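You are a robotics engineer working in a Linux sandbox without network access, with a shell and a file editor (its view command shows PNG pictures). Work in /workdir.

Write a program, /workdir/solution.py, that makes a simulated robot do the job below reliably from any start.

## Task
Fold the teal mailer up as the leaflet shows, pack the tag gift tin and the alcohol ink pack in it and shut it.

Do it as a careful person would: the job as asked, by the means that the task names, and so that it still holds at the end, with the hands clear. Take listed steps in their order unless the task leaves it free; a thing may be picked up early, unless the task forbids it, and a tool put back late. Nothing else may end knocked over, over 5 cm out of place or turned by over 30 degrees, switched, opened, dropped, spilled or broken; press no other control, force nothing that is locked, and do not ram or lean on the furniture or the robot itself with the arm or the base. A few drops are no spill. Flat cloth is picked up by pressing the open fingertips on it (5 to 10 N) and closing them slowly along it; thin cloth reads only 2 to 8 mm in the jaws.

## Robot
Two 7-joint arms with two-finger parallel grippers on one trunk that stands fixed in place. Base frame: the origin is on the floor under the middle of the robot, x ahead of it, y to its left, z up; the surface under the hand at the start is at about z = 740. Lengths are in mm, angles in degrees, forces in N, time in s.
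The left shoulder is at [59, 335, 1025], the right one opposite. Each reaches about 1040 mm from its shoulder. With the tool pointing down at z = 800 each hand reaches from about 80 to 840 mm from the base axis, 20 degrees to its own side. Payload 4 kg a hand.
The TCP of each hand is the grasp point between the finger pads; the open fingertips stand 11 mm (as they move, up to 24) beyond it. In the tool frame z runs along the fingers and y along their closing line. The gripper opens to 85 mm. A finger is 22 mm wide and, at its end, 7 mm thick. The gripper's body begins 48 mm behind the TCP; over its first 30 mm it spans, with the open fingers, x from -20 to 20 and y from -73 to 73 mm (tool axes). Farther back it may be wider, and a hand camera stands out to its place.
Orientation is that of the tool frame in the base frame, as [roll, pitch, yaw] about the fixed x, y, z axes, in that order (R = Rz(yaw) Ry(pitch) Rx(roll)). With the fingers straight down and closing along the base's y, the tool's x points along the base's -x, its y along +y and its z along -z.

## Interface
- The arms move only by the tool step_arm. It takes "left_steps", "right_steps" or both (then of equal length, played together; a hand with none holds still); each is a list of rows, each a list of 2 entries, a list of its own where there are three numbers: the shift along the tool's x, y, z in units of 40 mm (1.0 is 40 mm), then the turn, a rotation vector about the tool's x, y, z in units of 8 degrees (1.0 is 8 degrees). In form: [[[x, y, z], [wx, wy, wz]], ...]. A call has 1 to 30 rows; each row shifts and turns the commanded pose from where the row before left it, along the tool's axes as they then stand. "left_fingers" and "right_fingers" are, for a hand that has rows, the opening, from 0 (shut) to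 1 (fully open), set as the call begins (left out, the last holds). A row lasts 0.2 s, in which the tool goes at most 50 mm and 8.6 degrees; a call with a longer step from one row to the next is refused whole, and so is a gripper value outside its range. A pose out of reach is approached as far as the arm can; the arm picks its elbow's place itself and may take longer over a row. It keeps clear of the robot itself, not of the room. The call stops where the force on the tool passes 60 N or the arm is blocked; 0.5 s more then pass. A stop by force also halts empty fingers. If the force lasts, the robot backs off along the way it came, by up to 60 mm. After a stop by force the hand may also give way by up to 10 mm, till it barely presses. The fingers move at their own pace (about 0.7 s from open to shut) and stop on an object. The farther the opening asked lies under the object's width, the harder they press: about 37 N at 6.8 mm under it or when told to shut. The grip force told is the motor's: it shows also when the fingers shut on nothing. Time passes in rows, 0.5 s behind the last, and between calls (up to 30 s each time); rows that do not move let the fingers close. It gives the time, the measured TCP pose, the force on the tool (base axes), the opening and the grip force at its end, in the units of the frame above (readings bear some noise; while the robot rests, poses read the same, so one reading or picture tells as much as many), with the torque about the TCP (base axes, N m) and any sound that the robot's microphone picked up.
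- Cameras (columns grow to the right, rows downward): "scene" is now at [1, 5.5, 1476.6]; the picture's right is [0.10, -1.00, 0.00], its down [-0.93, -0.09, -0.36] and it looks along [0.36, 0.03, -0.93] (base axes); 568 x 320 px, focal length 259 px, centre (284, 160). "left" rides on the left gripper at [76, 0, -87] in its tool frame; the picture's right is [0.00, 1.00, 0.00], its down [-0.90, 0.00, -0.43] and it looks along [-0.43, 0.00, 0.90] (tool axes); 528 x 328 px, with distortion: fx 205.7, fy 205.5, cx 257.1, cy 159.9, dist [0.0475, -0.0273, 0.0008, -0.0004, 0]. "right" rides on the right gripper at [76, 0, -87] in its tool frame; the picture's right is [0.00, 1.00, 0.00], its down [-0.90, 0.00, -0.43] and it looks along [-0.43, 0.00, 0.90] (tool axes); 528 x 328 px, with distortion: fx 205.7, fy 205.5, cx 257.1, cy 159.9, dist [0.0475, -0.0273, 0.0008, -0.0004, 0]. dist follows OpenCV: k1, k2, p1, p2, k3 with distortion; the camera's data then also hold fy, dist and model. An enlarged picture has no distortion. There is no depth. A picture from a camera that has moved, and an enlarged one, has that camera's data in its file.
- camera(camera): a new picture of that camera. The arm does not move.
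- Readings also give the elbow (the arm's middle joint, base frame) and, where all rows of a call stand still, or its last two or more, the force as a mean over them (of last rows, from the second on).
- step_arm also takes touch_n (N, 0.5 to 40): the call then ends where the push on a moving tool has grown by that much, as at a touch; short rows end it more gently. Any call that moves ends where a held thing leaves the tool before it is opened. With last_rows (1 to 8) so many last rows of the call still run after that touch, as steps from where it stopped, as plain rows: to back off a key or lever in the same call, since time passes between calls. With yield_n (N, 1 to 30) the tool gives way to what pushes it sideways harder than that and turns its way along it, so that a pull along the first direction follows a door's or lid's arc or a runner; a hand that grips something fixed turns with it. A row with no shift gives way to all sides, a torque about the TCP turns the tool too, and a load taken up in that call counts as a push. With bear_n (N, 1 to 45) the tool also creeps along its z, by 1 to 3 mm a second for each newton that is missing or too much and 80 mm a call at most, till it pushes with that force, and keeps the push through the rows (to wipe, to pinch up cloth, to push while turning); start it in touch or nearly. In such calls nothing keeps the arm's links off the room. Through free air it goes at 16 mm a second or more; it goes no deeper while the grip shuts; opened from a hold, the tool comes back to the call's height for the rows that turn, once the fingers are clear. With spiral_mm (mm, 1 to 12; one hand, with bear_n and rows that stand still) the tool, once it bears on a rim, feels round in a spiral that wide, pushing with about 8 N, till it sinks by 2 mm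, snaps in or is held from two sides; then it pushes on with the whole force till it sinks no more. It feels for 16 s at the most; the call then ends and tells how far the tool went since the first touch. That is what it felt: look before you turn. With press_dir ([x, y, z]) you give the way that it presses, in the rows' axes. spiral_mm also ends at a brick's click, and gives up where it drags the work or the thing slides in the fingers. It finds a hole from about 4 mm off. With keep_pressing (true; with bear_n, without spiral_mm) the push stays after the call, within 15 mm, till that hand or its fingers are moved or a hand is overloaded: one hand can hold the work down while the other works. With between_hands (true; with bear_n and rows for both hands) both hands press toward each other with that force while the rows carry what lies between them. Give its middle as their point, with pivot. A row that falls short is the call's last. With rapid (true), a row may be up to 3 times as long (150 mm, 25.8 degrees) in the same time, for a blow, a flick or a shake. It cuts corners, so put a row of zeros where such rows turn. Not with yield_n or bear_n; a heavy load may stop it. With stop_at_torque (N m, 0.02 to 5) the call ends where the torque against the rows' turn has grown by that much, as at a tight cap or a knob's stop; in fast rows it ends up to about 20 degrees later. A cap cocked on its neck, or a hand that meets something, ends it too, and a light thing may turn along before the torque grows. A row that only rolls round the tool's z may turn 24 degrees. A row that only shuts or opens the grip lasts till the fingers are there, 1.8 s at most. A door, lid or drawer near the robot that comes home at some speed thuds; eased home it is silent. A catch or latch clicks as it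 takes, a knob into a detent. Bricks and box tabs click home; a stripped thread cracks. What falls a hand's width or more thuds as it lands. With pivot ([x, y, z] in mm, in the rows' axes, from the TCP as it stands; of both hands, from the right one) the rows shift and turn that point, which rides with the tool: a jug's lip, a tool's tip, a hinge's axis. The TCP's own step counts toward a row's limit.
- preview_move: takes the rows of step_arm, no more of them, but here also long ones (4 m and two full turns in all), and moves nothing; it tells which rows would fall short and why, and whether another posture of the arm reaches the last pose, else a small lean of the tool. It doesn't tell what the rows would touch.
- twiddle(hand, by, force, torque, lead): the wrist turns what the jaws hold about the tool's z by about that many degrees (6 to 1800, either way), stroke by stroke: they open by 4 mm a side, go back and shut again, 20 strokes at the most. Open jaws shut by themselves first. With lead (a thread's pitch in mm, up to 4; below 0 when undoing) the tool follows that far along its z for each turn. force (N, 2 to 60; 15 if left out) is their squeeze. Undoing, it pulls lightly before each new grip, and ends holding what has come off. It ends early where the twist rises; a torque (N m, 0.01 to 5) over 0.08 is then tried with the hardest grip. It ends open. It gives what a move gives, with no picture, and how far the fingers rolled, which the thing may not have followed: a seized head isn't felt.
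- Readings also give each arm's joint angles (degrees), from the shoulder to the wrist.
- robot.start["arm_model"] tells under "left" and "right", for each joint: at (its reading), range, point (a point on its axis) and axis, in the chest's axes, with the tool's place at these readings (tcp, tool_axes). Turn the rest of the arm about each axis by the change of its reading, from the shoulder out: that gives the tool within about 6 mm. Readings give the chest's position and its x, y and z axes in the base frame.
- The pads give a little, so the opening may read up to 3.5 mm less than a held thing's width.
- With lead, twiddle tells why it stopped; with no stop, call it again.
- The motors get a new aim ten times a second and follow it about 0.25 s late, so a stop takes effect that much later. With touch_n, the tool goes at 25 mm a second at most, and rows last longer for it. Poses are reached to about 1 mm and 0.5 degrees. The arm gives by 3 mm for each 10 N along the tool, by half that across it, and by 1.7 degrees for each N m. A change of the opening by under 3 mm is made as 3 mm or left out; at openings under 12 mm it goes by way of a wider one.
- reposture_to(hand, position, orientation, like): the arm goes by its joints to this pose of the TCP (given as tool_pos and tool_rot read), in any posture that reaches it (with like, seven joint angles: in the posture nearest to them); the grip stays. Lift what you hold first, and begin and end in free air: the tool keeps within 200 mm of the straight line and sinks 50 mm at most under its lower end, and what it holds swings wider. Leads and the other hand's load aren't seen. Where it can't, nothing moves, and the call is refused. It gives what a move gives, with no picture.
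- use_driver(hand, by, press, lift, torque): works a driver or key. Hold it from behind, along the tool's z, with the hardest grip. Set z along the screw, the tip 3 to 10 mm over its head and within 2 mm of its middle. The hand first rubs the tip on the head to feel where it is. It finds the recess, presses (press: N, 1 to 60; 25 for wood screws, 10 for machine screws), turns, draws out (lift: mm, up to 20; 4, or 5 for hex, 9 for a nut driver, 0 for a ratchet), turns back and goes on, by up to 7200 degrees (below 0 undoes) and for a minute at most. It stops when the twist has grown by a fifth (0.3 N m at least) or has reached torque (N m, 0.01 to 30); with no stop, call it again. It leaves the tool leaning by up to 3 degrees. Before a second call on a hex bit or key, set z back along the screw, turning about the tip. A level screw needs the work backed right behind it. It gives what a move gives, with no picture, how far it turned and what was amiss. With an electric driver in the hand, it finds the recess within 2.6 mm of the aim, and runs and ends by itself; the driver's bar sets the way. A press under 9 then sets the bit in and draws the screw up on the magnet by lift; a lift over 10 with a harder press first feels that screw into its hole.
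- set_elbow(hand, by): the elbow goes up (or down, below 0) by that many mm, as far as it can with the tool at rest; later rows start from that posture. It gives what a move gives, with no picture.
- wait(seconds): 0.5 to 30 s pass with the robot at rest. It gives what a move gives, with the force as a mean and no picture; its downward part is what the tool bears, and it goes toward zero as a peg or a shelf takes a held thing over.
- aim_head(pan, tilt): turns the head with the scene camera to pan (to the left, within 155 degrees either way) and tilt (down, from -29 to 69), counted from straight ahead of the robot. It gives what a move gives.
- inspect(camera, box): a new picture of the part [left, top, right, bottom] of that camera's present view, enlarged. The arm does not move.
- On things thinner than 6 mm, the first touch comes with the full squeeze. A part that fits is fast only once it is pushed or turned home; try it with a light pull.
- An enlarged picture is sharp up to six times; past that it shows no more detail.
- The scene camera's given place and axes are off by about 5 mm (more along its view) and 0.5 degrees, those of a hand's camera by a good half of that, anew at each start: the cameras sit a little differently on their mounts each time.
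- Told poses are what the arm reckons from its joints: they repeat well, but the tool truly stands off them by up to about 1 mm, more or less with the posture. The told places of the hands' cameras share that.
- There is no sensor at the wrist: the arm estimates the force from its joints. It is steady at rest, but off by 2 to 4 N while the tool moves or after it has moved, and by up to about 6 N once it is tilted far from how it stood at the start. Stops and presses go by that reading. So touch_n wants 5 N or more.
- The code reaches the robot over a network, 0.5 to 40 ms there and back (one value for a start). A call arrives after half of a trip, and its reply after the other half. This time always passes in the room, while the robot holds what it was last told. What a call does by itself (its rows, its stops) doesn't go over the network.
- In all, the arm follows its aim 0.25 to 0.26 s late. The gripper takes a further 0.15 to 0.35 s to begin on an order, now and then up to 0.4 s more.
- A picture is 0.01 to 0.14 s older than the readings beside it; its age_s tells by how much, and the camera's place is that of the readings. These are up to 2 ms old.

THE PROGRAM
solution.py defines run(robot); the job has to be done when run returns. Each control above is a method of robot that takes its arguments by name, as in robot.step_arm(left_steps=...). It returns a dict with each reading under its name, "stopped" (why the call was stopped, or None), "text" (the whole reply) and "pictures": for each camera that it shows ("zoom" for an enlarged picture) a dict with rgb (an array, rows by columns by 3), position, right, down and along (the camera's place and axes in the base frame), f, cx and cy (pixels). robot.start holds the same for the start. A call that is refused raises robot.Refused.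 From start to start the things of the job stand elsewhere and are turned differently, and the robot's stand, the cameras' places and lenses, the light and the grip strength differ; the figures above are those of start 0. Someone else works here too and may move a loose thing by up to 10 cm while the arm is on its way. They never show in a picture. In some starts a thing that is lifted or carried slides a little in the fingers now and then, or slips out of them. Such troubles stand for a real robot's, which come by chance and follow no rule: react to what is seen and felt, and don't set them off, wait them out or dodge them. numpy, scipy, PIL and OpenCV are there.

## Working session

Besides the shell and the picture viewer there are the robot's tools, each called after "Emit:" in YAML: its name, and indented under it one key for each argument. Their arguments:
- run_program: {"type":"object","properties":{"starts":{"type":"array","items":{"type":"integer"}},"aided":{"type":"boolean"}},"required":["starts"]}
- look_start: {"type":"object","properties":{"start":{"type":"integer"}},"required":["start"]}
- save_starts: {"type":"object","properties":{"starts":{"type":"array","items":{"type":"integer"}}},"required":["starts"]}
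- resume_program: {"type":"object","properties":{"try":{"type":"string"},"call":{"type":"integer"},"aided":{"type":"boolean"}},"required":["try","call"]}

Start 0 reads:
clock: 0.0
left_tool_pos: [486.9, 241.2, 1021.8]
left_tool_rot: [-180.0, 0.0, -180.0]
left_ft_force: [0.0, 0.0, 0.0]
left_torque: [0.0, 0.0, 0.0]
left_gripper_width: 85.3
left_grip_force: 0.0
left_joint angles: [-11.0, 22.1, -32.6, 87.3, 12.2, 74.2, 156.9]
left_elbow: [210.8, 365.9, 1416.0]
right_tool_pos: [505.1, -201.0, 1046.0]
right_tool_rot: [-180.0, 0.0, -180.0]
right_ft_force: [0.0, 0.0, 0.0]
right_torque: [0.0, 0.0, 0.0]
right_gripper_width: 85.3
right_grip_force: 0.1
right_joint angles: [-13.5, 29.0, -49.0, 78.3, 21.7, 82.3, 145.2]
right_elbow: [252.0, -384.0, 1394.9]
chest position: [-0.1, 0.2, 1024.9]
chest axes: [[1.0, 0.0, 0.0], [0.0, 1.0, 0.0], [0.0, 0.0, 1.0]]
head pan, tilt: [5.5, 68.8]
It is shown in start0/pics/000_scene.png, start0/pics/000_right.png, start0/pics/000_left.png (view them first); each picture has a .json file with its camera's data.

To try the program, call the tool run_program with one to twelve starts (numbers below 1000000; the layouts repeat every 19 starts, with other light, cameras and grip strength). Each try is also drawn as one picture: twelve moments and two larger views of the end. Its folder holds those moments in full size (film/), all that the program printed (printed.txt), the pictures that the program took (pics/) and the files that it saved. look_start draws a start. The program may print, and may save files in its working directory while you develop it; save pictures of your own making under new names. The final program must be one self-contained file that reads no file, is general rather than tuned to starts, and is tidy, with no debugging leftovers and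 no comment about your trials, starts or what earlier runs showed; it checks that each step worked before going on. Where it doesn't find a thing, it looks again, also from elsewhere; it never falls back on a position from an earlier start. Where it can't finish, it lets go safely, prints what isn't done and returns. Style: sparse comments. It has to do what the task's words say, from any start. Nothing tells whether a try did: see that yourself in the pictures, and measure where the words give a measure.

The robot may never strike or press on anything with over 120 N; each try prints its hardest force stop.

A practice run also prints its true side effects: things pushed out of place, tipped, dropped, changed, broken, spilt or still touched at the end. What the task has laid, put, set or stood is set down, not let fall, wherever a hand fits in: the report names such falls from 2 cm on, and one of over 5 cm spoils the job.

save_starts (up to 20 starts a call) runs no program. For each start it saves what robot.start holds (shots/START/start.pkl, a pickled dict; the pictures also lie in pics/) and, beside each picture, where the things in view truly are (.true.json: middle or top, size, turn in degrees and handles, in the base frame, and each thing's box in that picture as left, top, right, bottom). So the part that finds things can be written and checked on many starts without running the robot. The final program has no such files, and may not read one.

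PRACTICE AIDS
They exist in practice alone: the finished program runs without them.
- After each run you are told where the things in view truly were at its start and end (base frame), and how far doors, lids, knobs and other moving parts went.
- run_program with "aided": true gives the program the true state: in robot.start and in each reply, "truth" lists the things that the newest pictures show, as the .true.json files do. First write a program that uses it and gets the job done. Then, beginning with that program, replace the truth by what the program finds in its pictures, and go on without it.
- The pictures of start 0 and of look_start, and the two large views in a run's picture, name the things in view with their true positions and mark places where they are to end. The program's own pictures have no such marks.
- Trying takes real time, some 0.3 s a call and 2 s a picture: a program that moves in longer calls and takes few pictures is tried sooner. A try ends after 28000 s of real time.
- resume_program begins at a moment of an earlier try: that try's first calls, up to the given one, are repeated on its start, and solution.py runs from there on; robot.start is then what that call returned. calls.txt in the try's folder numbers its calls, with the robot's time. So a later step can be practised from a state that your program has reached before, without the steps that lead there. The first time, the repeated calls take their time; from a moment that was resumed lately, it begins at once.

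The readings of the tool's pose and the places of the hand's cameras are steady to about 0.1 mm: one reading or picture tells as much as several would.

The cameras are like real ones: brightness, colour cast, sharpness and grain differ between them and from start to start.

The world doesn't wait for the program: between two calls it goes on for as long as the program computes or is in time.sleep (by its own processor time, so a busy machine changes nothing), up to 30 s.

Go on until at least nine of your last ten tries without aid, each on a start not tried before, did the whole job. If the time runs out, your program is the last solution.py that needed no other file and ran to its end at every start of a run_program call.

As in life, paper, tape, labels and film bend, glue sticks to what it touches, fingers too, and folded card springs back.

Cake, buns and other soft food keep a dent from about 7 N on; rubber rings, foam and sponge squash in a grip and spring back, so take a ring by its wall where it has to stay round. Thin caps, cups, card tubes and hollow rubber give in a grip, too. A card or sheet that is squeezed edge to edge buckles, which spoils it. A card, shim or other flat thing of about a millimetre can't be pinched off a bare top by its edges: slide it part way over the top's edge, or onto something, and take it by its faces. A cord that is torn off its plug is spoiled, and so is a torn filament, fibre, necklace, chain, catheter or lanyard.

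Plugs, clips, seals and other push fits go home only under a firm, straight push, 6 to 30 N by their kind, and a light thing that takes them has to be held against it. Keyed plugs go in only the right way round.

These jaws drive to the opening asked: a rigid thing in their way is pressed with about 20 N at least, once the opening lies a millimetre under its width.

```bash
cd /workdir; ls -laR . | head -50; cat start0/pics/*.json; nproc; free -g; python3 -c "import cv2, numpy, scipy; print(cv2.__version__, numpy.__version__, scipy.__version__)"
```

```text
.:
total 16
drwxr-xr-x  4 agent agent 4096 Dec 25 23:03 .
drwxr-xr-x 22 root  root  4096 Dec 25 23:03 ..
drwxr-xr-x  2 agent agent 4096 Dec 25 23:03 pics
drwxr-xr-x  3 agent agent 4096 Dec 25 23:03 start0

./pics:
total 8
drwxr-xr-x 2 agent agent 4096 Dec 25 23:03 .
drwxr-xr-x 4 agent agent 4096 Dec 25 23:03 ..

./start0:
total 12
drwxr-xr-x 3 agent agent 4096 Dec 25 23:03 .
drwxr-xr-x 4 agent agent 4096 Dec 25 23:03 ..
drwxr-xr-x 2 agent agent 4096 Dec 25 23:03 pics

./start0/pics:
total 808
drwxr-xr-x 2 agent agent   4096 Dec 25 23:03 .
drwxr-xr-x 3 agent agent   4096 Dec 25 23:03 ..
-rw-r--r-- 1 agent agent    271 Jan  1  1970 000_left.json
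-rw-r--r-- 1 agent agent 249795 Jan  1  1970 000_left.png
-rw-r--r-- 1 agent agent    271 Jan  1  1970 000_right.json
-rw-r--r-- 1 agent agent 273199 Jan  1  1970 000_right.png
-rw-r--r-- 1 agent agent    191 Jan  1  1970 000_scene.json
-rw-r--r-- 1 agent agent 280135 Jan  1  1970 000_scene.png
{"position": [410.0, 241.2, 1108.7], "right": [-0.0006, 1.0, 0.0009], "down": [0.9037, 0.0001, 0.4283], "along": [0.4283, 0.001, -0.9037], "f": 205.7, "cx": 257.1, "cy": 159.9, "fy": 205.5, "dist": [0.0475, -0.0273, 0.0008, -0.0004, 0], "model": "radial", "age_s": 0.049}{"position": [428.4, -200.3, 1131.9], "right": [0.0007, 1.0, 0.0003], "down": [0.9032, -0.0008, 0.4292], "along": [0.4292, -0.0, -0.9032], "f": 205.7, "cx": 257.1, "cy": 159.9, "fy": 205.5, "dist": [0.0475, -0.0273, 0.0008, -0.0004, 0], "model": "radial", "age_s": 0.036}{"position": [1.0, 5.5, 1476.6], "right": [0.0958, -0.9954, 0.0], "down": [-0.9278, -0.0893, -0.3624], "along": [0.3607, 0.0347, -0.932], "f": 259.4, "cx": 284.0, "cy": 160.0, "age_s": 0.044}2
               total        used        free      shared  buff/cache   available
Mem:               3           0           3           0           0           3
Swap:              0           0           0
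4.12.0 2.3.5 1.16.1
```

View /workdir/start0/pics/000_scene.png

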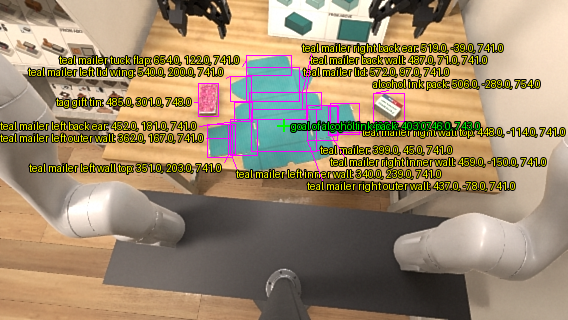

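View /workdir/start0/pics/000_right.png

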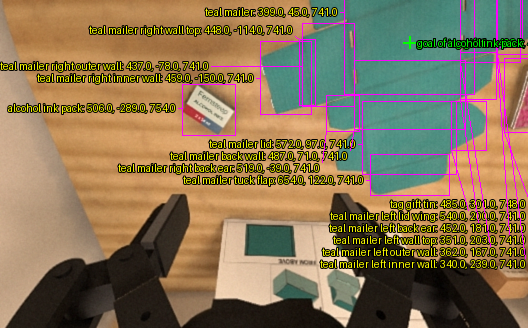

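View /workdir/start0/pics/000_left.png

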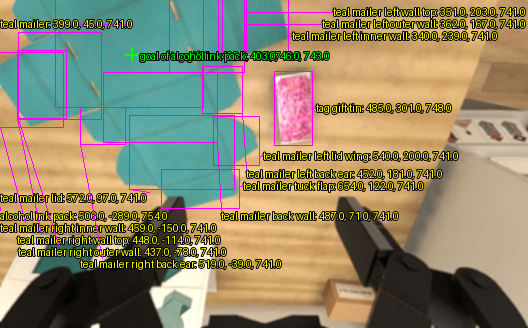

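Emit:
save_starts:
  starts: [0,1,2,3,4,5,6,7,8,9,10,11,12,13,14,15,16,17,18]

```text
shots/0: start.pkl, pics/000_scene.true.json, pics/000_right.true.json, pics/000_left.true.json
shots/1: start.pkl, pics/000_scene.true.json, pics/000_right.true.json, pics/000_left.true.json
shots/2: start.pkl, pics/000_scene.true.json, pics/000_right.true.json, pics/000_left.true.json
shots/3: start.pkl, pics/000_scene.true.json, pics/000_right.true.json, pics/000_left.true.json
shots/4: start.pkl, pics/000_scene.true.json, pics/000_right.true.json, pics/000_left.true.json
shots/5: start.pkl, pics/000_scene.true.json, pics/000_right.true.json, pics/000_left.true.json
shots/6: start.pkl, pics/000_scene.true.json, pics/000_right.true.json, pics/000_left.true.json
shots/7: start.pkl, pics/000_scene.true.json, pics/000_right.true.json, pics/000_left.true.json
shots/8: start.pkl, pics/000_scene.true.json, pics/000_right.true.json, pics/000_left.true.json
shots/9: start.pkl, pics/000_scene.true.json, pics/000_right.true.json, pics/000_left.true.json
shots/10: start.pkl, pics/000_scene.true.json, pics/000_right.true.json, pics/000_left.true.json
shots/11: start.pkl, pics/000_scene.true.json, pics/000_right.true.json, pics/000_left.true.json
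shots/12: start.pkl, pics/000_scene.true.json, pics/000_right.true.json, pics/000_left.true.json
shots/13: start.pkl, pics/000_scene.true.json, pics/000_right.true.json, pics/000_left.true.json
shots/14: start.pkl, pics/000_scene.true.json, pics/000_right.true.json, pics/000_left.true.json
shots/15: start.pkl, pics/000_scene.true.json, pics/000_right.true.json, pics/000_left.true.json
shots/16: start.pkl, pics/000_scene.true.json, pics/000_right.true.json, pics/000_left.true.json
shots/17: start.pkl, pics/000_scene.true.json, pics/000_right.true.json, pics/000_left.true.json
shots/18: start.pkl, pics/000_scene.true.json, pics/000_right.true.json, pics/000_left.true.json
```

```bash
cd /workdir; ls -R shots/0; cat shots/0/pics/000_scene.true.json; python3 -c "
import pickle
d=pickle.load(open('shots/0/start.pkl','rb'))
for k,v in d.items():
    if k=='pictures':
        for c,p in v.items(): print(c,{a:(b if a!='rgb' else b.shape) for a,b in p.items()})
    else: print(k,':',v)
"
```

```text
shots/0:
pics
start.pkl

shots/0/pics:
000_left.json
000_left.png
000_left.true.json
000_right.json
000_right.png
000_right.true.json
000_scene.json
000_scene.png
000_scene.true.json
{"time_s": 0.0, "things": [{"name": "teal mailer", "centre": [399.0, 45.0, 741.0], "size": [186.0, 113.0, 3.0], "yaw": -73.0, "tilt": 0, "foot_top_z": [740.0, 743.0], "box": [251, 109, 316, 151]}, {"name": "tag gift tin", "centre": [485.0, 301.0, 748.0], "size": [117.0, 57.0, 17.0], "yaw": 7.0, "tilt": 0, "foot_top_z": [740.0, 757.0], "box": [198, 83, 218, 116]}, {"name": "teal mailer inside", "top": [403.0, 46.0, 743.0], "size": [142.0, 86.0], "yaw": -73.0}, {"name": "alcohol ink pack", "centre": [506.0, -289.0, 754.0], "size": [74.0, 55.0, 28.0], "yaw": 54.0, "tilt": 0, "foot_top_z": [740.0, 768.0], "box":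 [373, 93, 404, 121]}, {"name": "teal mailer left lid wing", "centre": [540.0, 200.0, 741.0], "handles": [[543.0, 229.0, 741.0]], "moves": "turns", "axis": [0.96, 0.29, 0.0], "pivot": [546.0, 175.0, 741.0], "now": 0.0, "shut_open": [90.0, 0.0], "box": [230, 76, 251, 101]}, {"name": "teal mailer left back ear", "centre": [452.0, 181.0, 741.0], "handles": [[442.0, 198.0, 741.0]], "moves": "turns", "axis": [0.96, 0.29, 0.0], "pivot": [461.0, 157.0, 741.0], "now": 0.0, "shut_open": [90.0, 0.0], "box": [234, 102, 252, 121]}, {"name": "teal mailer right inner wall", "centre": [459.0, -150.0, 741.0], "handles": [[466.0, -175.0, 741.0]], "moves": "turns", "axis": [-0.96, -0.29, 0.0], "pivot": [449.0, -117.0, 741.0], "now": 0.0, "shut_open": [90.0, 0.0], "box": [330, 103, 359, 134]}, {"name": "teal mailer left wall top", "centre": [351.0, 203.0, 741.0], "moves": "turns", "axis": [0.96, 0.29, 0.0], "pivot": [352.0, 200.0, 741.0], "now": 0.0, "shut_open": [90.0, 0.0], "box": [228, 124, 235, 154]}, {"name": "teal mailer left outer wall", "centre": [362.0, 167.0, 741.0], "moves": "turns", "axis": [0.96, 0.29, 0.0], "pivot": [372.0, 134.0, 741.0], "now": -0.0, "shut_open": [90.0, 0.0], "box": [230, 119, 257, 155]}, {"name": "teal mailer left inner wall", "centre": [340.0, 239.0, 741.0], "handles": [[332.0, 264.0, 741.0]], "moves": "turns", "axis": [0.96, 0.29, 0.0], "pivot": [350.0, 206.0, 741.0], "now": 0.0, "shut_open": [90.0, 0.0], "box": [207, 124, 232, 157]}, {"name": "teal mailer right wall top", "centre": [448.0, -114.0, 741.0], "moves": "turns", "axis": [-0.96, -0.29, 0.0], "pivot": [447.0, -111.0, 741.0], "now": 0.0, "shut_open": [90.0, 0.0], "box": [328, 106, 338, 135]}, {"name": "teal mailer lid", "centre": [572.0, 97.0, 741.0], "moves": "turns", "axis": [0.29, -0.96, 0.0],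 "pivot": [519.0, 81.0, 741.0], "now": -0.0, "shut_open": [90.0, 0.0], "box": [246, 67, 299, 101]}, {"name": "teal mailer back wall", "centre": [487.0, 71.0, 741.0], "moves": "turns", "axis": [0.29, -0.96, 0.0], "pivot": [453.0, 61.0, 741.0], "now": -0.0, "shut_open": [90.0, 0.0], "box": [249, 92, 306, 119]}, {"name": "teal mailer right outer wall", "centre": [437.0, -78.0, 741.0], "moves": "turns", "axis": [-0.96, -0.29, 0.0], "pivot": [427.0, -45.0, 741.0], "now": -0.0, "shut_open": [90.0, 0.0], "box": [307, 105, 337, 140]}, {"name": "teal mailer right back ear", "centre": [519.0, -39.0, 741.0], "handles": [[521.0, -59.0, 741.0]], "moves": "turns", "axis": [-0.96, -0.29, 0.0], "pivot": [513.0, -15.0, 741.0], "now": 0.0, "shut_open": [90.0, 0.0], "box": [302, 92, 321, 109]}, {"name": "teal mailer tuck flap", "centre": [654.0, 122.0, 741.0], "handles": [[676.0, 129.0, 741.0]], "moves": "turns", "axis": [0.29, -0.96, 0.0], "pivot": [624.0, 113.0, 741.0], "now": -0.0, "shut_open": [90.0, 0.0], "box": [246, 55, 291, 75]}]}stopped : None
text : clock: 0.0
left_tool_pos: [486.9, 241.2, 1021.8]
left_tool_rot: [-180.0, 0.0, -180.0]
left_ft_force: [0.0, 0.0, 0.0]
left_torque: [0.0, 0.0, 0.0]
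left_gripper_width: 85.3
left_grip_force: 0.0
left_joint angles: [-11.0, 22.1, -32.6, 87.3, 12.2, 74.2, 156.9]
left_elbow: [210.8, 365.9, 1416.0]
right_tool_pos: [505.1, -201.0, 1046.0]
right_tool_rot: [-180.0, 0.0, -180.0]
right_ft_force: [0.0, 0.0, 0.0]
right_torque: [0.0, 0.0, 0.0]
right_gripper_width: 85.3
right_grip_force: 0.1
right_joint angles: [-13.5, 29.0, -49.0, 78.3, 21.7, 82.3, 145.2]
right_elbow: [252.0, -384.0, 1394.9]
chest position: [-0.1, 0.2, 1024.9]
chest axes: [[1.0, 0.0, 0.0], [0.0, 1.0, 0.0], [0.0, 0.0, 1.0]]
head pan, tilt: [5.5, 68.8]
clock : 0.0
left_tool_pos : [486.9, 241.2, 1021.8]
left_tool_rot : [-180.0, 0.0, -180.0]
left_ft_force : [0.0, 0.0, 0.0]
left_torque : [0.0, 0.0, 0.0]
left_gripper_width : 85.3
left_grip_force : 0.0
left_joint angles : [-11.0, 22.1, -32.6, 87.3, 12.2, 74.2, 156.9]
left_elbow : [210.8, 365.9, 1416.0]
right_tool_pos : [505.1, -201.0, 1046.0]
right_tool_rot : [-180.0, 0.0, -180.0]
right_ft_force : [0.0, 0.0, 0.0]
right_torque : [0.0, 0.0, 0.0]
right_gripper_width : 85.3
right_grip_force : 0.1
right_joint angles : [-13.5, 29.0, -49.0, 78.3, 21.7, 82.3, 145.2]
right_elbow : [252.0, -384.0, 1394.9]
chest position : [-0.1, 0.2, 1024.9]
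chest axes : [[1.0, 0.0, 0.0], [0.0, 1.0, 0.0], [0.0, 0.0, 1.0]]
head pan, tilt : [5.5, 68.8]
scene {'position': array([1.0000e+00, 5.5000e+00, 1.4766e+03]), 'right': array([ 0.0958, -0.9954,  0.    ]), 'down': array([-0.9278, -0.0893, -0.3624]), 'along': array([ 0.3607,  0.0347, -0.932 ]), 'f': 259.4, 'cx': 284.0, 'cy': 160.0, 'age_s': 0.044, 'rgb': (320, 568, 3)}
right {'position': array([ 428.4, -200.3, 1131.9]), 'right': array([7.e-04, 1.e+00, 3.e-04]), 'down': array([ 9.032e-01, -8.000e-04,  4.292e-01]), 'along': array([ 0.4292, -0.    , -0.9032]), 'f': 205.7, 'cx': 257.1, 'cy': 159.9, 'fy': 205.5, 'dist': array([ 0.0475, -0.0273,  0.0008, -0.0004,  0.    ]), 'model': 'radial', 'age_s': 0.036, 'rgb': (328, 528, 3)}
left {'position': array([ 410. ,  241.2, 1108.7]), 'right': array([-6.e-04,  1.e+00,  9.e-04]), 'down': array([9.037e-01, 1.000e-04, 4.283e-01]), 'along': array([ 0.4283,  0.001 , -0.9037]), 'f': 205.7, 'cx': 257.1, 'cy': 159.9, 'fy': 205.5, 'dist': array([ 0.0475, -0.0273,  0.0008, -0.0004,  0.    ]), 'model': 'radial', 'age_s': 0.049, 'rgb': (328, 528, 3)}
arm_model : {'left': {'at': [-10.95, 22.13, -32.6, 87.32, 12.22, 74.15, 156.88], 'range': [[-175.0, 175.0], [-126.0, 126.0], [-175.0, 175.0], [2.0, 145.0], [-175.0, 175.0], [-117.0, 117.0], [-175.0, 175.0]], 'point': [[60.0, 330.0, -128.4], [59.0, 335.3, 0.0], [135.6, 356.6, 194.9], [211.3, 365.8, 391.1], [393.6, 281.3, 335.3], [487.3, 241.2, 306.3], [487.2, 241.2, 138.9]], 'axis': [[0.0, 0.0, -1.0], [-0.19, 0.9818, 0.0], [0.3698, 0.0716, 0.9263], [0.33, 0.9219, -0.203], [0.8849, -0.377, -0.2736], [0.3921, 0.9199, 0.0006], [-0.0003, 0.0008, -1.0]], 'slides': [False, False, False, False, False, False, False], 'tcp': [487.1, 241.3, -3.2], 'tool_axes': [[-1.0, -0.0005, 0.0003], [-0.0005, 1.0, 0.0008], [-0.0003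, 0.0008, -1.0]]}, 'right': {'at': [-13.51, 28.96, -49.04, 78.33, 21.67, 82.27, 145.21], 'range': [[-175.0, 175.0], [-126.0, 126.0], [-175.0, 175.0], [2.0, 145.0], [-175.0, 175.0], [-117.0, 117.0], [-175.0, 175.0]], 'point': [[60.0, -330.0, -128.4], [58.7, -335.2, 0.0], [156.3, -365.2, 184.1], [252.3, -384.0, 370.5], [418.8, -261.2, 344.9], [505.0, -201.2, 330.7], [505.0, -201.0, 163.2]], 'axis': [[0.0, 0.0, 1.0], [0.2336, 0.9723, 0.0], [-0.4709, 0.1131, -0.8749], [-0.4893, 0.7918, 0.3657], [-0.8142, -0.565, 0.1339], [-0.5701, 0.8216, -0.0002], [-0.0006, -0.0001, 1.0]], 'slides': [False, False, False, False, False, False, False], 'tcp': [505.1, -201.0, 21.2], 'tool_axes': [[-1.0, 0.0006, -0.0006], [0.0006, 1.0, 0.0001], [0.0006, 0.0001, -1.0]]}}
```

```bash
cd /workdir; mkdir -p view; python3 -c "
import pickle,numpy as np,cv2
ims=[]
for s in range(19):
    d=pickle.load(open(f'shots/{s}/start.pkl','rb'))
    im=d['pictures']['scene']['rgb'][:,:,::-1].copy()
    cv2.putText(im,str(s),(5,310),0,1,(0,0,255),2)
    ims.append(im)
ims.append(ims[0]*0)
print([i.shape for i in ims])
ims=[cv2.resize(i,(568,320)) for i in ims]
cv2.imwrite('view/a.png',np.vstack([np.hstack(ims[i*3:i*3+3]) for i in range(3)]))
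ims+= [ims[0]*0]
cv2.imwrite('view/b.png',np.vstack([np.hstack(ims[i*3:i*3+3]) for i in range(3,7)]))
"
```

```text
[(320, 568, 3), (320, 568, 3), (320, 568, 3), (320, 568, 3), (320, 568, 3), (320, 568, 3), (320, 568, 3), (320, 568, 3), (320, 568, 3), (320, 568, 3), (320, 568, 3), (320, 568, 3), (320, 568, 3), (320, 568, 3), (320, 568, 3), (320, 568, 3), (320, 568, 3), (320, 568, 3), (320, 568, 3), (320, 568, 3)]
```

View /workdir/view/a.png

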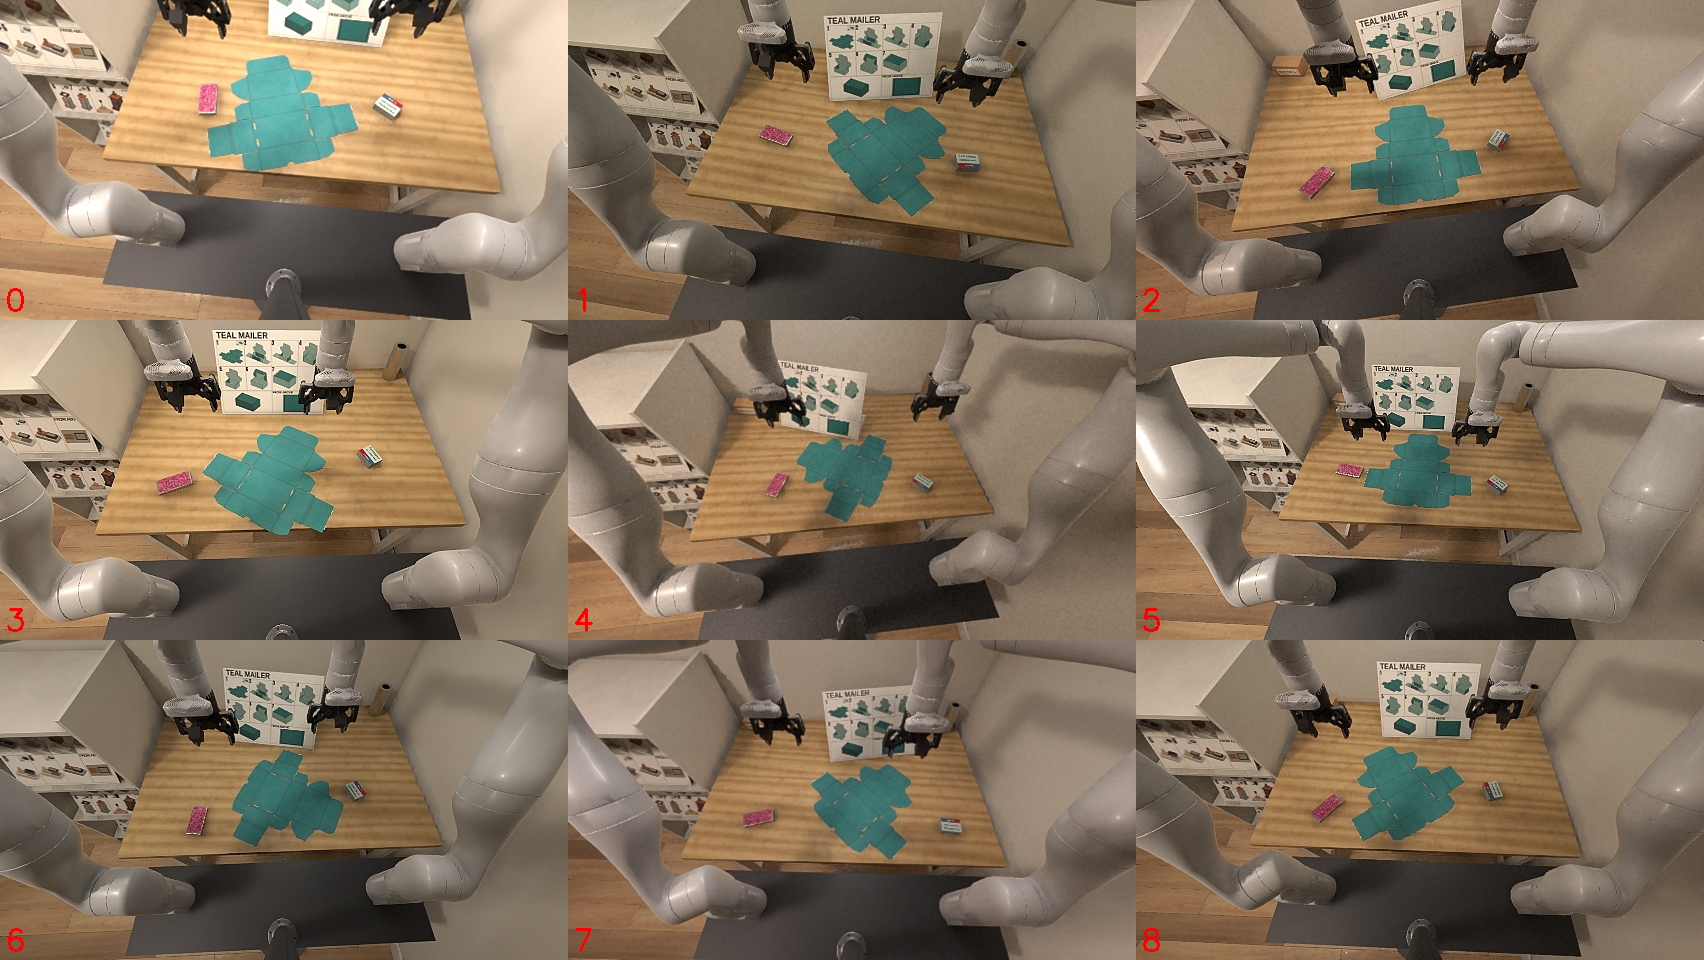

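View /workdir/view/b.png

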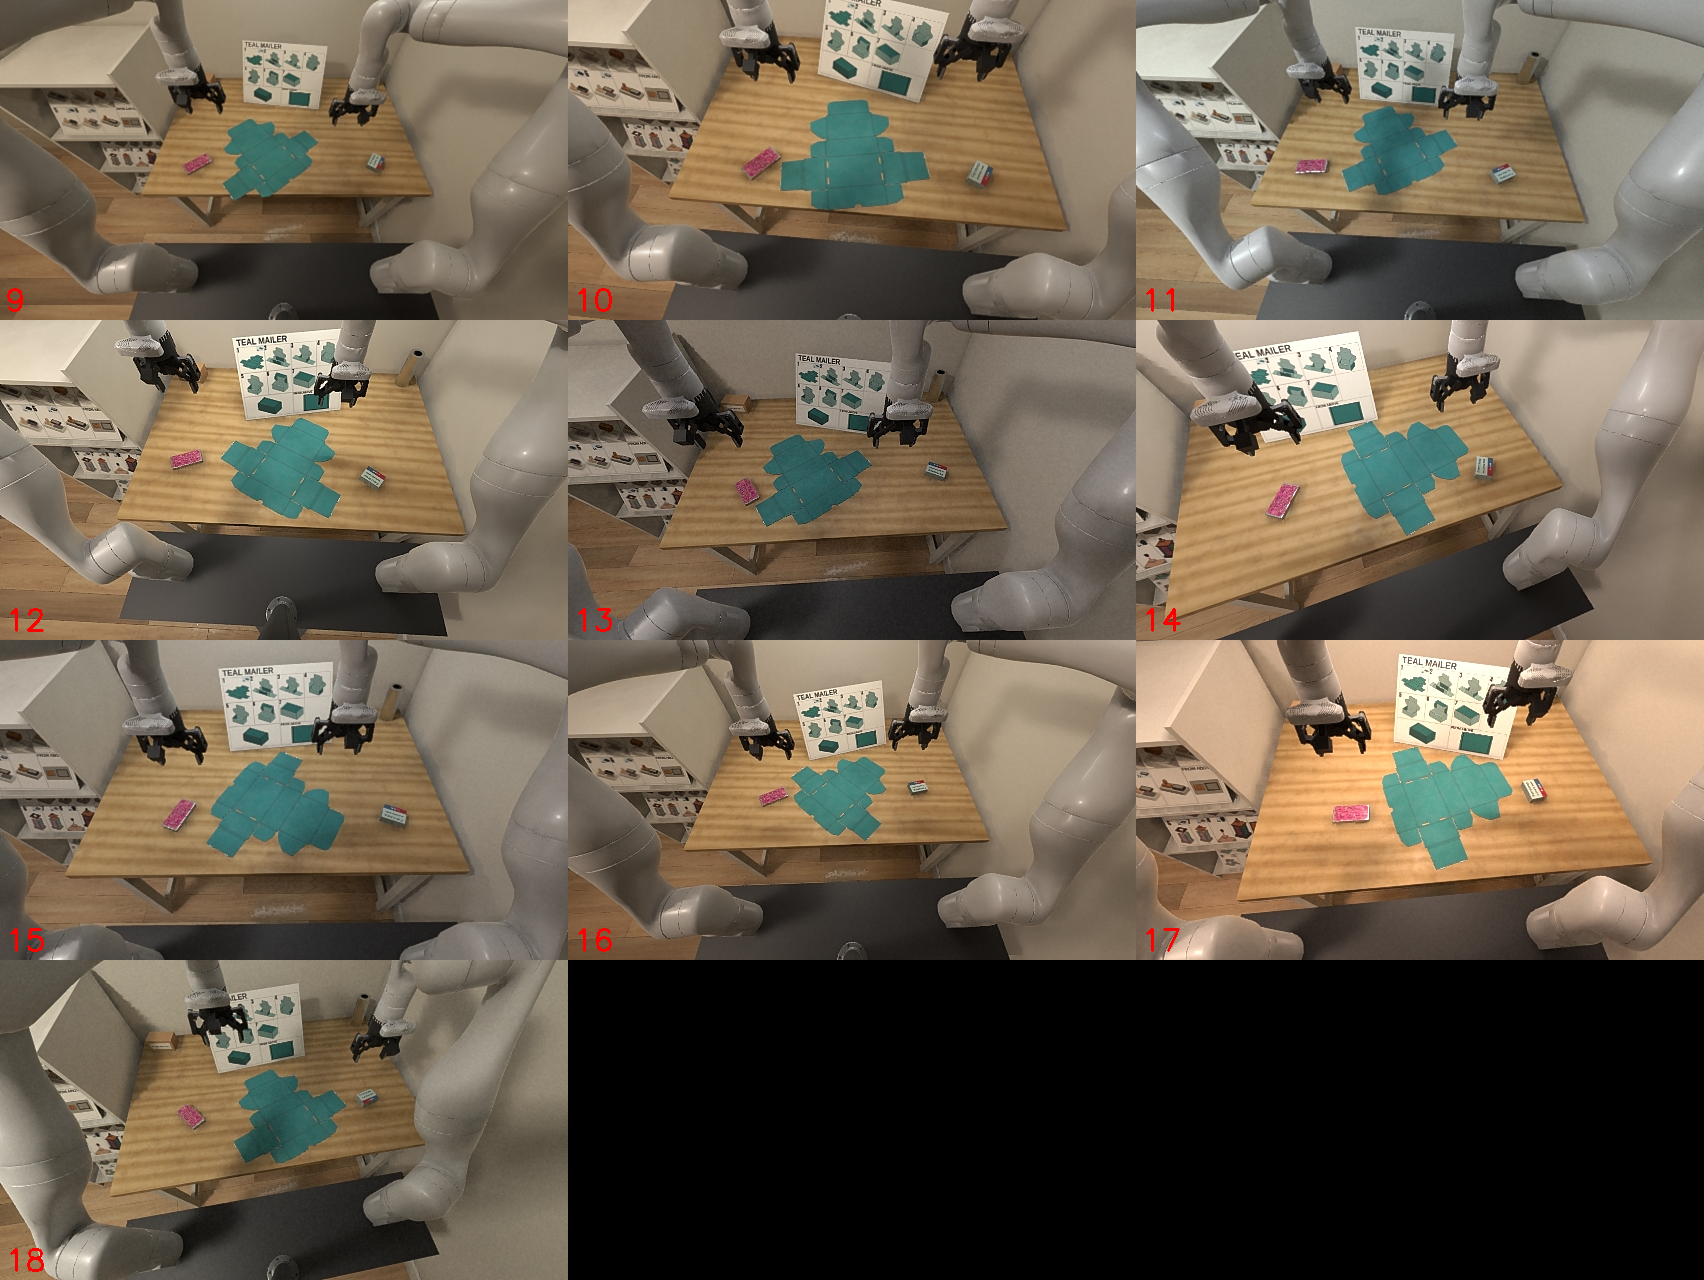

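```bash
cd /workdir; python3 -c "
import json,glob,numpy as np
for s in range(19):
    T={}
    for c in ['scene','left','right']:
        for t in json.load(open(f'shots/{s}/pics/000_{c}.true.json'))['things']: T[t['name']]=t
    m=T['teal mailer']; c=np.array(m['centre'][:2]); a=np.radians(m['yaw']); u=np.array([np.cos(a),np.sin(a)]); v=np.array([-u[1],u[0]])
    L=lambda p:np.round([(np.array(p[:2])-c)@u,(np.array(p[:2])-c)@v]).astype(int).tolist()
    print(s,m['centre'],m['size'],m['yaw'],'inside',T['teal mailer inside']['size'],L(T['teal mailer inside']['top']))
    for n,t in T.items():
        if not n.startswith('teal mailer'): print('     ',n,t.get('centre'),t.get('size'),t.get('yaw'))
    if s<4:
      for n,t in sorted(T.items()):
        if 'pivot' in t: print('        ',n,'c',L(t['centre']),'piv',L(t['pivot']),[L(h) for h in t.get('handles',[])])
"
```

```text
0 [399.0, 45.0, 741.0] [186.0, 113.0, 3.0] -73.0 inside [142.0, 86.0] [0, 4]
      tag gift tin [485.0, 301.0, 748.0] [117.0, 57.0, 17.0] 7.0
      alcohol ink pack [506.0, -289.0, 754.0] [74.0, 55.0, 28.0] 54.0
         teal mailer back wall c [1, 92] piv [0, 56] []
         teal mailer left back ear c [-115, 90] piv [-89, 92] [[-134, 86]]
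         teal mailer left inner wall c [-203, 0] piv [-168, 0] [[-229, 0]]
         teal mailer left lid wing c [-107, 180] piv [-81, 179] [[-134, 192]]
         teal mailer left outer wall c [-127, 0] piv [-93, 0] []
         teal mailer left wall top c [-165, 0] piv [-162, 0] []
         teal mailer lid c [1, 181] piv [1, 125] []
         teal mailer right back ear c [115, 90] piv [91, 91] [[135, 86]]
         teal mailer right inner wall c [204, 0] piv [170, 0] [[230, 0]]
         teal mailer right outer wall c [129, 0] piv [94, 0] []
         teal mailer right wall top c [166, 0] piv [163, 0] []
         teal mailer tuck flap c [1, 266] piv [1, 235] [[1, 289]]
1 [476.0, -12.0, 741.0] [186.0, 113.0, 3.0] -135.0 inside [142.0, 86.0] [1, 4]
      tag gift tin [508.0, 356.0, 748.0] [117.0, 57.0, 17.0] 76.0
      alcohol ink pack [485.0, -325.0, 754.0] [74.0, 55.0, 28.0] -85.0
         teal mailer back wall c [1, 91] piv [1, 56] []
         teal mailer left front ear c [-115, -89] piv [-89, -92] [[-134, -86]]
         teal mailer left inner wall c [-202, 0] piv [-168, 0] [[-229, 0]]
         teal mailer left lid wing c [-107, 180] piv [-81, 179] [[-133, 191]]
         teal mailer left wall top c [-165, 0] piv [-161, 0] []
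         teal mailer lid c [1, 180] piv [1, 125] []
         teal mailer right back ear c [115, 90] piv [91, 92] [[135, 86]]
         teal mailer right inner wall c [204, 0] piv [170, 0] [[231, 0]]
         teal mailer right lid wing c [108, 180] piv [83, 179] [[134, 191]]
         teal mailer right outer wall c [129, 0] piv [93, 0] []
         teal mailer right wall top c [167, 0] piv [163, 0] []
         teal mailer tuck flap c [1, 267] piv [1, 235] [[1, 289]]
2 [346.0, -35.0, 741.0] [186.0, 113.0, 3.0] -89.0 inside [142.0, 86.0] [0, 4]
      tag gift tin [335.0, 317.0, 748.0] [117.0, 57.0, 17.0] 138.0
      alcohol ink pack [421.0, -365.0, 754.0] [74.0, 55.0, 28.0] -41.0
         teal mailer back wall c [1, 91] piv [0, 57] []
         teal mailer left back ear c [-114, 91] piv [-89, 93] [[-134, 87]]
         teal mailer left inner wall c [-204, 2] piv [-170, 2] [[-230, 2]]
         teal mailer left lid wing c [-107, 181] piv [-81, 179] [[-133, 192]]
         teal mailer left outer wall c [-128, 1] piv [-94, 1] []
         teal mailer left wall top c [-166, 2] piv [-163, 2] []
         teal mailer lid c [1, 181] piv [0, 126] []
         teal mailer right back ear c [116, 89] piv [91, 91] [[134, 85]]
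         teal mailer right inner wall c [203, -2] piv [169, -1] [[229, -1]]
         teal mailer right lid wing c [108, 180] piv [83, 179] [[135, 191]]
         teal mailer right outer wall c [128, 0] piv [93, -1] []
         teal mailer right wall top c [165, -1] piv [162, -1] []
3 [394.0, 47.0, 741.0] [186.0, 113.0, 3.0] -120.0 inside [142.0, 86.0] [0, 4]
      tag gift tin [424.0, 364.0, 748.0] [117.0, 57.0, 17.0] -69.0
      alcohol ink pack [513.0, -338.0, 754.0] [74.0, 55.0, 28.0] -155.0
         teal mailer back wall c [-1, 92] piv [0, 56] []
         teal mailer left back ear c [-116, 89] piv [-91, 91] [[-135, 85]]
         teal mailer left front ear c [-114, -90] piv [-90, -92] [[-134, -86]]
         teal mailer left inner wall c [-204, -1] piv [-169, -1] [[-230, -1]]
         teal mailer left lid wing c [-109, 179] piv [-83, 178] [[-136, 191]]
         teal mailer left outer wall c [-128, 0] piv [-93, -1] []
         teal mailer left wall top c [-166, -1] piv [-162, -1] []
         teal mailer lid c [-1, 180] piv [-1, 125] []
         teal mailer right back ear c [114, 90] piv [89, 93] [[134, 86]]
         teal mailer right lid wing c [106, 182] piv [81, 180] [[133, 192]]
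         teal mailer right outer wall c [128, 1] piv [93, 1] []
         teal mailer tuck flap c [-3, 266] piv [-2, 236] [[-2, 290]]
4 [493.0, -87.0, 741.0] [186.0, 113.0, 3.0] -30.0 inside [142.0, 86.0] [0, 4]
      tag gift tin [460.0, 277.0, 748.0] [117.0, 57.0, 17.0] -22.0
      alcohol ink pack [404.0, -349.0, 754.0] [74.0, 55.0, 28.0] -136.0
5 [501.0, 32.0, 741.0] [186.0, 113.0, 3.0] -93.0 inside [142.0, 86.0] [0, 4]
      tag gift tin [541.0, 350.0, 748.0] [117.0, 57.0, 17.0] -101.0
      alcohol ink pack [487.0, -311.0, 754.0] [74.0, 55.0, 28.0] -136.0
6 [455.0, 28.0, 741.0] [186.0, 113.0, 3.0] 154.0 inside [142.0, 86.0] [0, 4]
      tag gift tin [332.0, 317.0, 748.0] [117.0, 57.0, 17.0] 175.0
      alcohol ink pack [437.0, -321.0, 754.0] [74.0, 55.0, 28.0] 22.0
7 [414.0, -1.0, 741.0] [186.0, 113.0, 3.0] -135.0 inside [142.0, 86.0] [0, 4]
      tag gift tin [366.0, 387.0, 748.0] [117.0, 57.0, 17.0] 106.0
      alcohol ink pack [348.0, -377.0, 754.0] [74.0, 55.0, 28.0] 85.0
8 [404.0, 59.0, 741.0] [186.0, 113.0, 3.0] -55.0 inside [142.0, 86.0] [1, 4]
      tag gift tin [352.0, 383.0, 748.0] [117.0, 57.0, 17.0] 142.0
      alcohol ink pack [450.0, -270.0, 754.0] [74.0, 55.0, 28.0] -167.0
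9 [510.0, 47.0, 741.0] [186.0, 113.0, 3.0] -51.0 inside [142.0, 86.0] [0, 4]
      tag gift tin [492.0, 387.0, 748.0] [117.0, 57.0, 17.0] 127.0
      alcohol ink pack [495.0, -405.0, 754.0] [74.0, 55.0, 28.0] -34.0
10 [390.0, 22.0, 741.0] [186.0, 113.0, 3.0] -80.0 inside [142.0, 86.0] [0, 3]
      tag gift tin [386.0, 327.0, 748.0] [117.0, 57.0, 17.0] -40.0
      alcohol ink pack [401.0, -374.0, 754.0] [74.0, 55.0, 28.0] -28.0
11 [475.0, 105.0, 741.0] [186.0, 113.0, 3.0] -61.0 inside [142.0, 86.0] [0, 4]
      tag gift tin [412.0, 453.0, 748.0] [117.0, 57.0, 17.0] -84.0
      alcohol ink pack [415.0, -292.0, 754.0] [74.0, 55.0, 28.0] 117.0
12 [391.0, 36.0, 741.0] [186.0, 113.0, 3.0] -118.0 inside [142.0, 86.0] [0, 4]
      tag gift tin [443.0, 395.0, 748.0] [117.0, 57.0, 17.0] 111.0
      alcohol ink pack [393.0, -314.0, 754.0] [74.0, 55.0, 28.0] 53.0
      mailer leaflet [792.0, 3.0, 873.0] [420.0, 193.0, 265.0] -79.0
13 [523.0, 114.0, 741.0] [186.0, 113.0, 3.0] -58.0 inside [142.0, 86.0] [0, 4]
      tag gift tin [503.0, 381.0, 748.0] [117.0, 57.0, 17.0] -147.0
      alcohol ink pack [549.0, -365.0, 754.0] [74.0, 55.0, 28.0] 62.0
14 [501.0, -71.0, 742.0] [186.0, 113.0, 3.0] -169.0 inside [142.0, 86.0] [1, 4]
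      tag gift tin [496.0, 270.0, 748.0] [117.0, 57.0, 17.0] -32.0
      alcohol ink pack [393.0, -383.0, 754.0] [74.0, 55.0, 28.0] -28.0
15 [580.0, 77.0, 741.0] [186.0, 113.0, 3.0] 150.0 inside [142.0, 86.0] [0, 4]
      tag gift tin [503.0, 342.0, 748.0] [117.0, 57.0, 17.0] 158.0
      alcohol ink pack [488.0, -371.0, 754.0] [74.0, 55.0, 28.0] 67.0
16 [515.0, 68.0, 741.0] [186.0, 113.0, 3.0] -135.0 inside [142.0, 86.0] [0, 4]
      tag gift tin [531.0, 330.0, 748.0] [117.0, 57.0, 17.0] 116.0
      alcohol ink pack [556.0, -318.0, 754.0] [74.0, 55.0, 28.0] 101.0
17 [477.0, -61.0, 741.0] [186.0, 113.0, 3.0] -166.0 inside [142.0, 86.0] [0, 4]
      tag gift tin [439.0, 183.0, 748.0] [117.0, 57.0, 17.0] 88.0
      alcohol ink pack [472.0, -430.0, 754.0] [74.0, 55.0, 28.0] 8.0
      mailer leaflet [778.0, -193.0, 873.0] [420.0, 193.0, 265.0] -108.0
18 [422.0, -121.0, 741.0] [186.0, 113.0, 3.0] -68.0 inside [142.0, 86.0] [0, 4]
      tag gift tin [517.0, 280.0, 748.0] [117.0, 57.0, 17.0] -142.0
      alcohol ink pack [480.0, -449.0, 754.0] [74.0, 55.0, 28.0] -75.0
```

```bash
cd /workdir; cat > solution.py <<'EOF'
import numpy as np
def run(robot):
    r=robot.inspect(camera="scene", box=[250,8,375,104]); print(r['text']); print({k:(v.shape if k=='rgb' else v) for k,v in r['pictures']['zoom'].items()})
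    robot.inspect(camera="scene", box=[255,20,315,55])
    robot.inspect(camera="scene", box=[310,20,370,55])
    robot.inspect(camera="scene", box=[255,48,315,83])
    robot.inspect(camera="scene", box=[300,48,370,100])
    robot.inspect(camera="scene", box=[250,95,390,220])
    print([m for m in dir(robot)])
EOF
```

```text
(no output)
```

Emit:
run_program:
  starts: [1]
  aided: true

```text
start 1: the program ran to its end; ended at 0 s after 6 calls; force stops 0; side effects: none; picture: runs/002_start1/film.png
truly, at the start (base frame, mm): teal mailer middle [476.0, -12.0, 741.0], turned -135.0 degrees; tag gift tin middle [508.0, 356.0, 748.0], turned 76.0 degrees; teal mailer inside top [478.0, -15.0, 743.0], turned -135.0 degrees; alcohol ink pack middle [485.0, -325.0, 754.0], turned -85.0 degrees; teal mailer right lid wing middle [527.0, -216.0, 741.0], turned to 0.0 degrees (shut 90.0, open 0.0); teal mailer right back ear middle [458.0, -157.0, 741.0], turned to 0.0 degrees (shut 90.0, open 0.0); teal mailer lid middle [603.0, -140.0, 741.0], turned to -0.0 degrees (shut 90.0, open 0.0); teal mailer back wall middle [540.0, -77.0, 741.0], turned to -0.0 degrees (shut 90.0, open 0.0); teal mailer right outer wall middle [385.0, -103.0, 741.0], turned to -0.0 degrees (shut 90.0, open 0.0); teal mailer tuck flap middle [664.0, -201.0, 741.0], turned to -0.0 degrees (shut 90.0, open 0.0); teal mailer right wall top middle [358.0, -130.0, 741.0], turned to 0.0 degrees (shut 90.0, open 0.0); teal mailer right inner wall middle [332.0, -156.0, 741.0], turned to 0.0 degrees (shut 90.0, open 0.0); teal mailer left front ear middle [494.0, 132.0, 741.0], turned to -0.0 degrees (shut 90.0, open 0.0); teal mailer left lid wing middle [679.0, -64.0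, 741.0], turned to 0.0 degrees (shut 90.0, open 0.0); teal mailer left inner wall middle [619.0, 131.0, 741.0], turned to 0.0 degrees (shut 90.0, open 0.0); teal mailer left wall top middle [593.0, 105.0, 741.0], turned to 0.0 degrees (shut 90.0, open 0.0)
truly, at the end (base frame, mm): teal mailer middle [476.0, -12.0, 741.0], turned -135.0 degrees; tag gift tin middle [508.0, 356.0, 748.0], turned 76.0 degrees; teal mailer inside top [478.0, -15.0, 743.0], turned -135.0 degrees; alcohol ink pack middle [485.0, -325.0, 754.0], turned -85.0 degrees; teal mailer right lid wing middle [527.0, -216.0, 741.0], turned to 0.0 degrees (shut 90.0, open 0.0); teal mailer right back ear middle [458.0, -157.0, 741.0], turned to 0.0 degrees (shut 90.0, open 0.0); teal mailer lid middle [603.0, -140.0, 741.0], turned to -0.0 degrees (shut 90.0, open 0.0); teal mailer back wall middle [540.0, -77.0, 741.0], turned to -0.0 degrees (shut 90.0, open 0.0); teal mailer right outer wall middle [385.0, -103.0, 741.0], turned to -0.0 degrees (shut 90.0, open 0.0); teal mailer tuck flap middle [664.0, -201.0, 741.0], turned to -0.0 degrees (shut 90.0, open 0.0); teal mailer right wall top middle [358.0, -130.0, 741.0], turned to 0.0 degrees (shut 90.0, open 0.0); teal mailer right inner wall middle [332.0, -156.0, 741.0], turned to 0.0 degrees (shut 90.0, open 0.0); teal mailer left front ear middle [494.0, 132.0, 741.0], turned to -0.0 degrees (shut 90.0, open 0.0); teal mailer left lid wing middle [679.0, -64.0, 741.0], turned to 0.0 degrees (shut 90.0, open 0.0); teal mailer left inner wall middle [619.0, 131.0, 741.0], turned to 0.0 degrees (shut 90.0, open 0.0); teal mailer left wall top middle [593.0, 105.0, 741.0], turned to 0.0 degrees (shut 90.0, open 0.0)
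truly, parts that move: teal mailer right lid wing turns from 90 (shut) to 0 (open) degrees: 0 at the start, 0 to 0 on the way, 0 at the end; teal mailer right back ear turns from 90 (shut) to 0 (open) degrees: 0 at the start, 0 to 0 on the way, 0 at the end; teal mailer lid turns from 90 (shut) to 0 (open) degrees: -0 at the start, -0 to -0 on the way, -0 at the end; teal mailer back wall turns from 90 (shut) to 0 (open) degrees: -0 at the start, -0 to -0 on the way, -0 at the end; teal mailer right outer wall turns from 90 (shut) to 0 (open) degrees: -0 at the start, -0 to -0 on the way, -0 at the end; teal mailer tuck flap turns from 90 (shut) to 0 (open) degrees: -0 at the start, -0 to -0 on the way, -0 at the end; teal mailer right wall top turns from 90 (shut) to 0 (open) degrees: 0 at the start, 0 to 0 on the way, 0 at the end; teal mailer right inner wall turns from 90 (shut) to 0 (open) degrees: 0 at the start, 0 to 0 on the way, 0 at the end
3.33 times; it has an f, cx and cy of its own
{'position': array([  13.1,    9.3, 1487.6]), 'right': array([ 0.1319, -0.9913,  0.    ]), 'down': array([-0.8492, -0.113 , -0.5159]), 'along': array([ 0.5114,  0.068 , -0.8567]), 'f': 829.7, 'cx': 189.0, 'cy': 506.7, 'age_s': 0.018, 'rgb': (320, 568, 3)}
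['Refused', '__class__', '__delattr__', '__dict__', '__dir__', '__doc__', '__eq__', '__firstlineno__', '__format__', '__ge__', '__getattr__', '__getattribute__', '__getstate__', '__gt__', '__hash__', '__init__', '__init_subclass__', '__le__', '__lt__', '__module__', '__ne__', '__new__', '__reduce__', '__reduce_ex__', '__repr__', '__setattr__', '__sizeof__', '__static_attributes__', '__str__', '__subclasshook__', '__weakref__', '_answer', '_n', 'start']
```

```bash
cd /workdir; ls -R runs/002_start1; cat runs/002_start1/calls.txt; python3 -c "
import cv2,glob,numpy as np
f=sorted(glob.glob('runs/002_start1/pics/*zoom*.png'))
ims=[cv2.imread(x) for x in f]
cv2.imwrite('view/a.png',cv2.resize(np.vstack([np.hstack(ims[i*2:i*2+2]) for i in range(3)]),None,fx=1.5,fy=1.5,interpolation=cv2.INTER_CUBIC))
"
```

```text
runs/002_start1:
calls.txt
film
film.png
pics
printed.txt
solution.py

runs/002_start1/film:
00_0s.png
01_0s.png
02_0s.png
03_0s.png
04_0s.png
05_0s.png
06_0s.png
07_0s.png
08_0s.png
09_0s.png
10_0s.png
11_0s.png

runs/002_start1/pics:
000_left.json
000_left.png
000_right.json
000_right.png
000_scene.json
000_scene.png
001_zoom.json
001_zoom.png
002_zoom.json
002_zoom.png
003_zoom.json
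003_zoom.png
004_zoom.json
004_zoom.png
005_zoom.json
005_zoom.png
006_zoom.json
006_zoom.png
1 0.0 s inspect
2 0.1 s inspect
3 0.1 s inspect
4 0.1 s inspect
5 0.1 s inspect
6 0.2 s inspect
```

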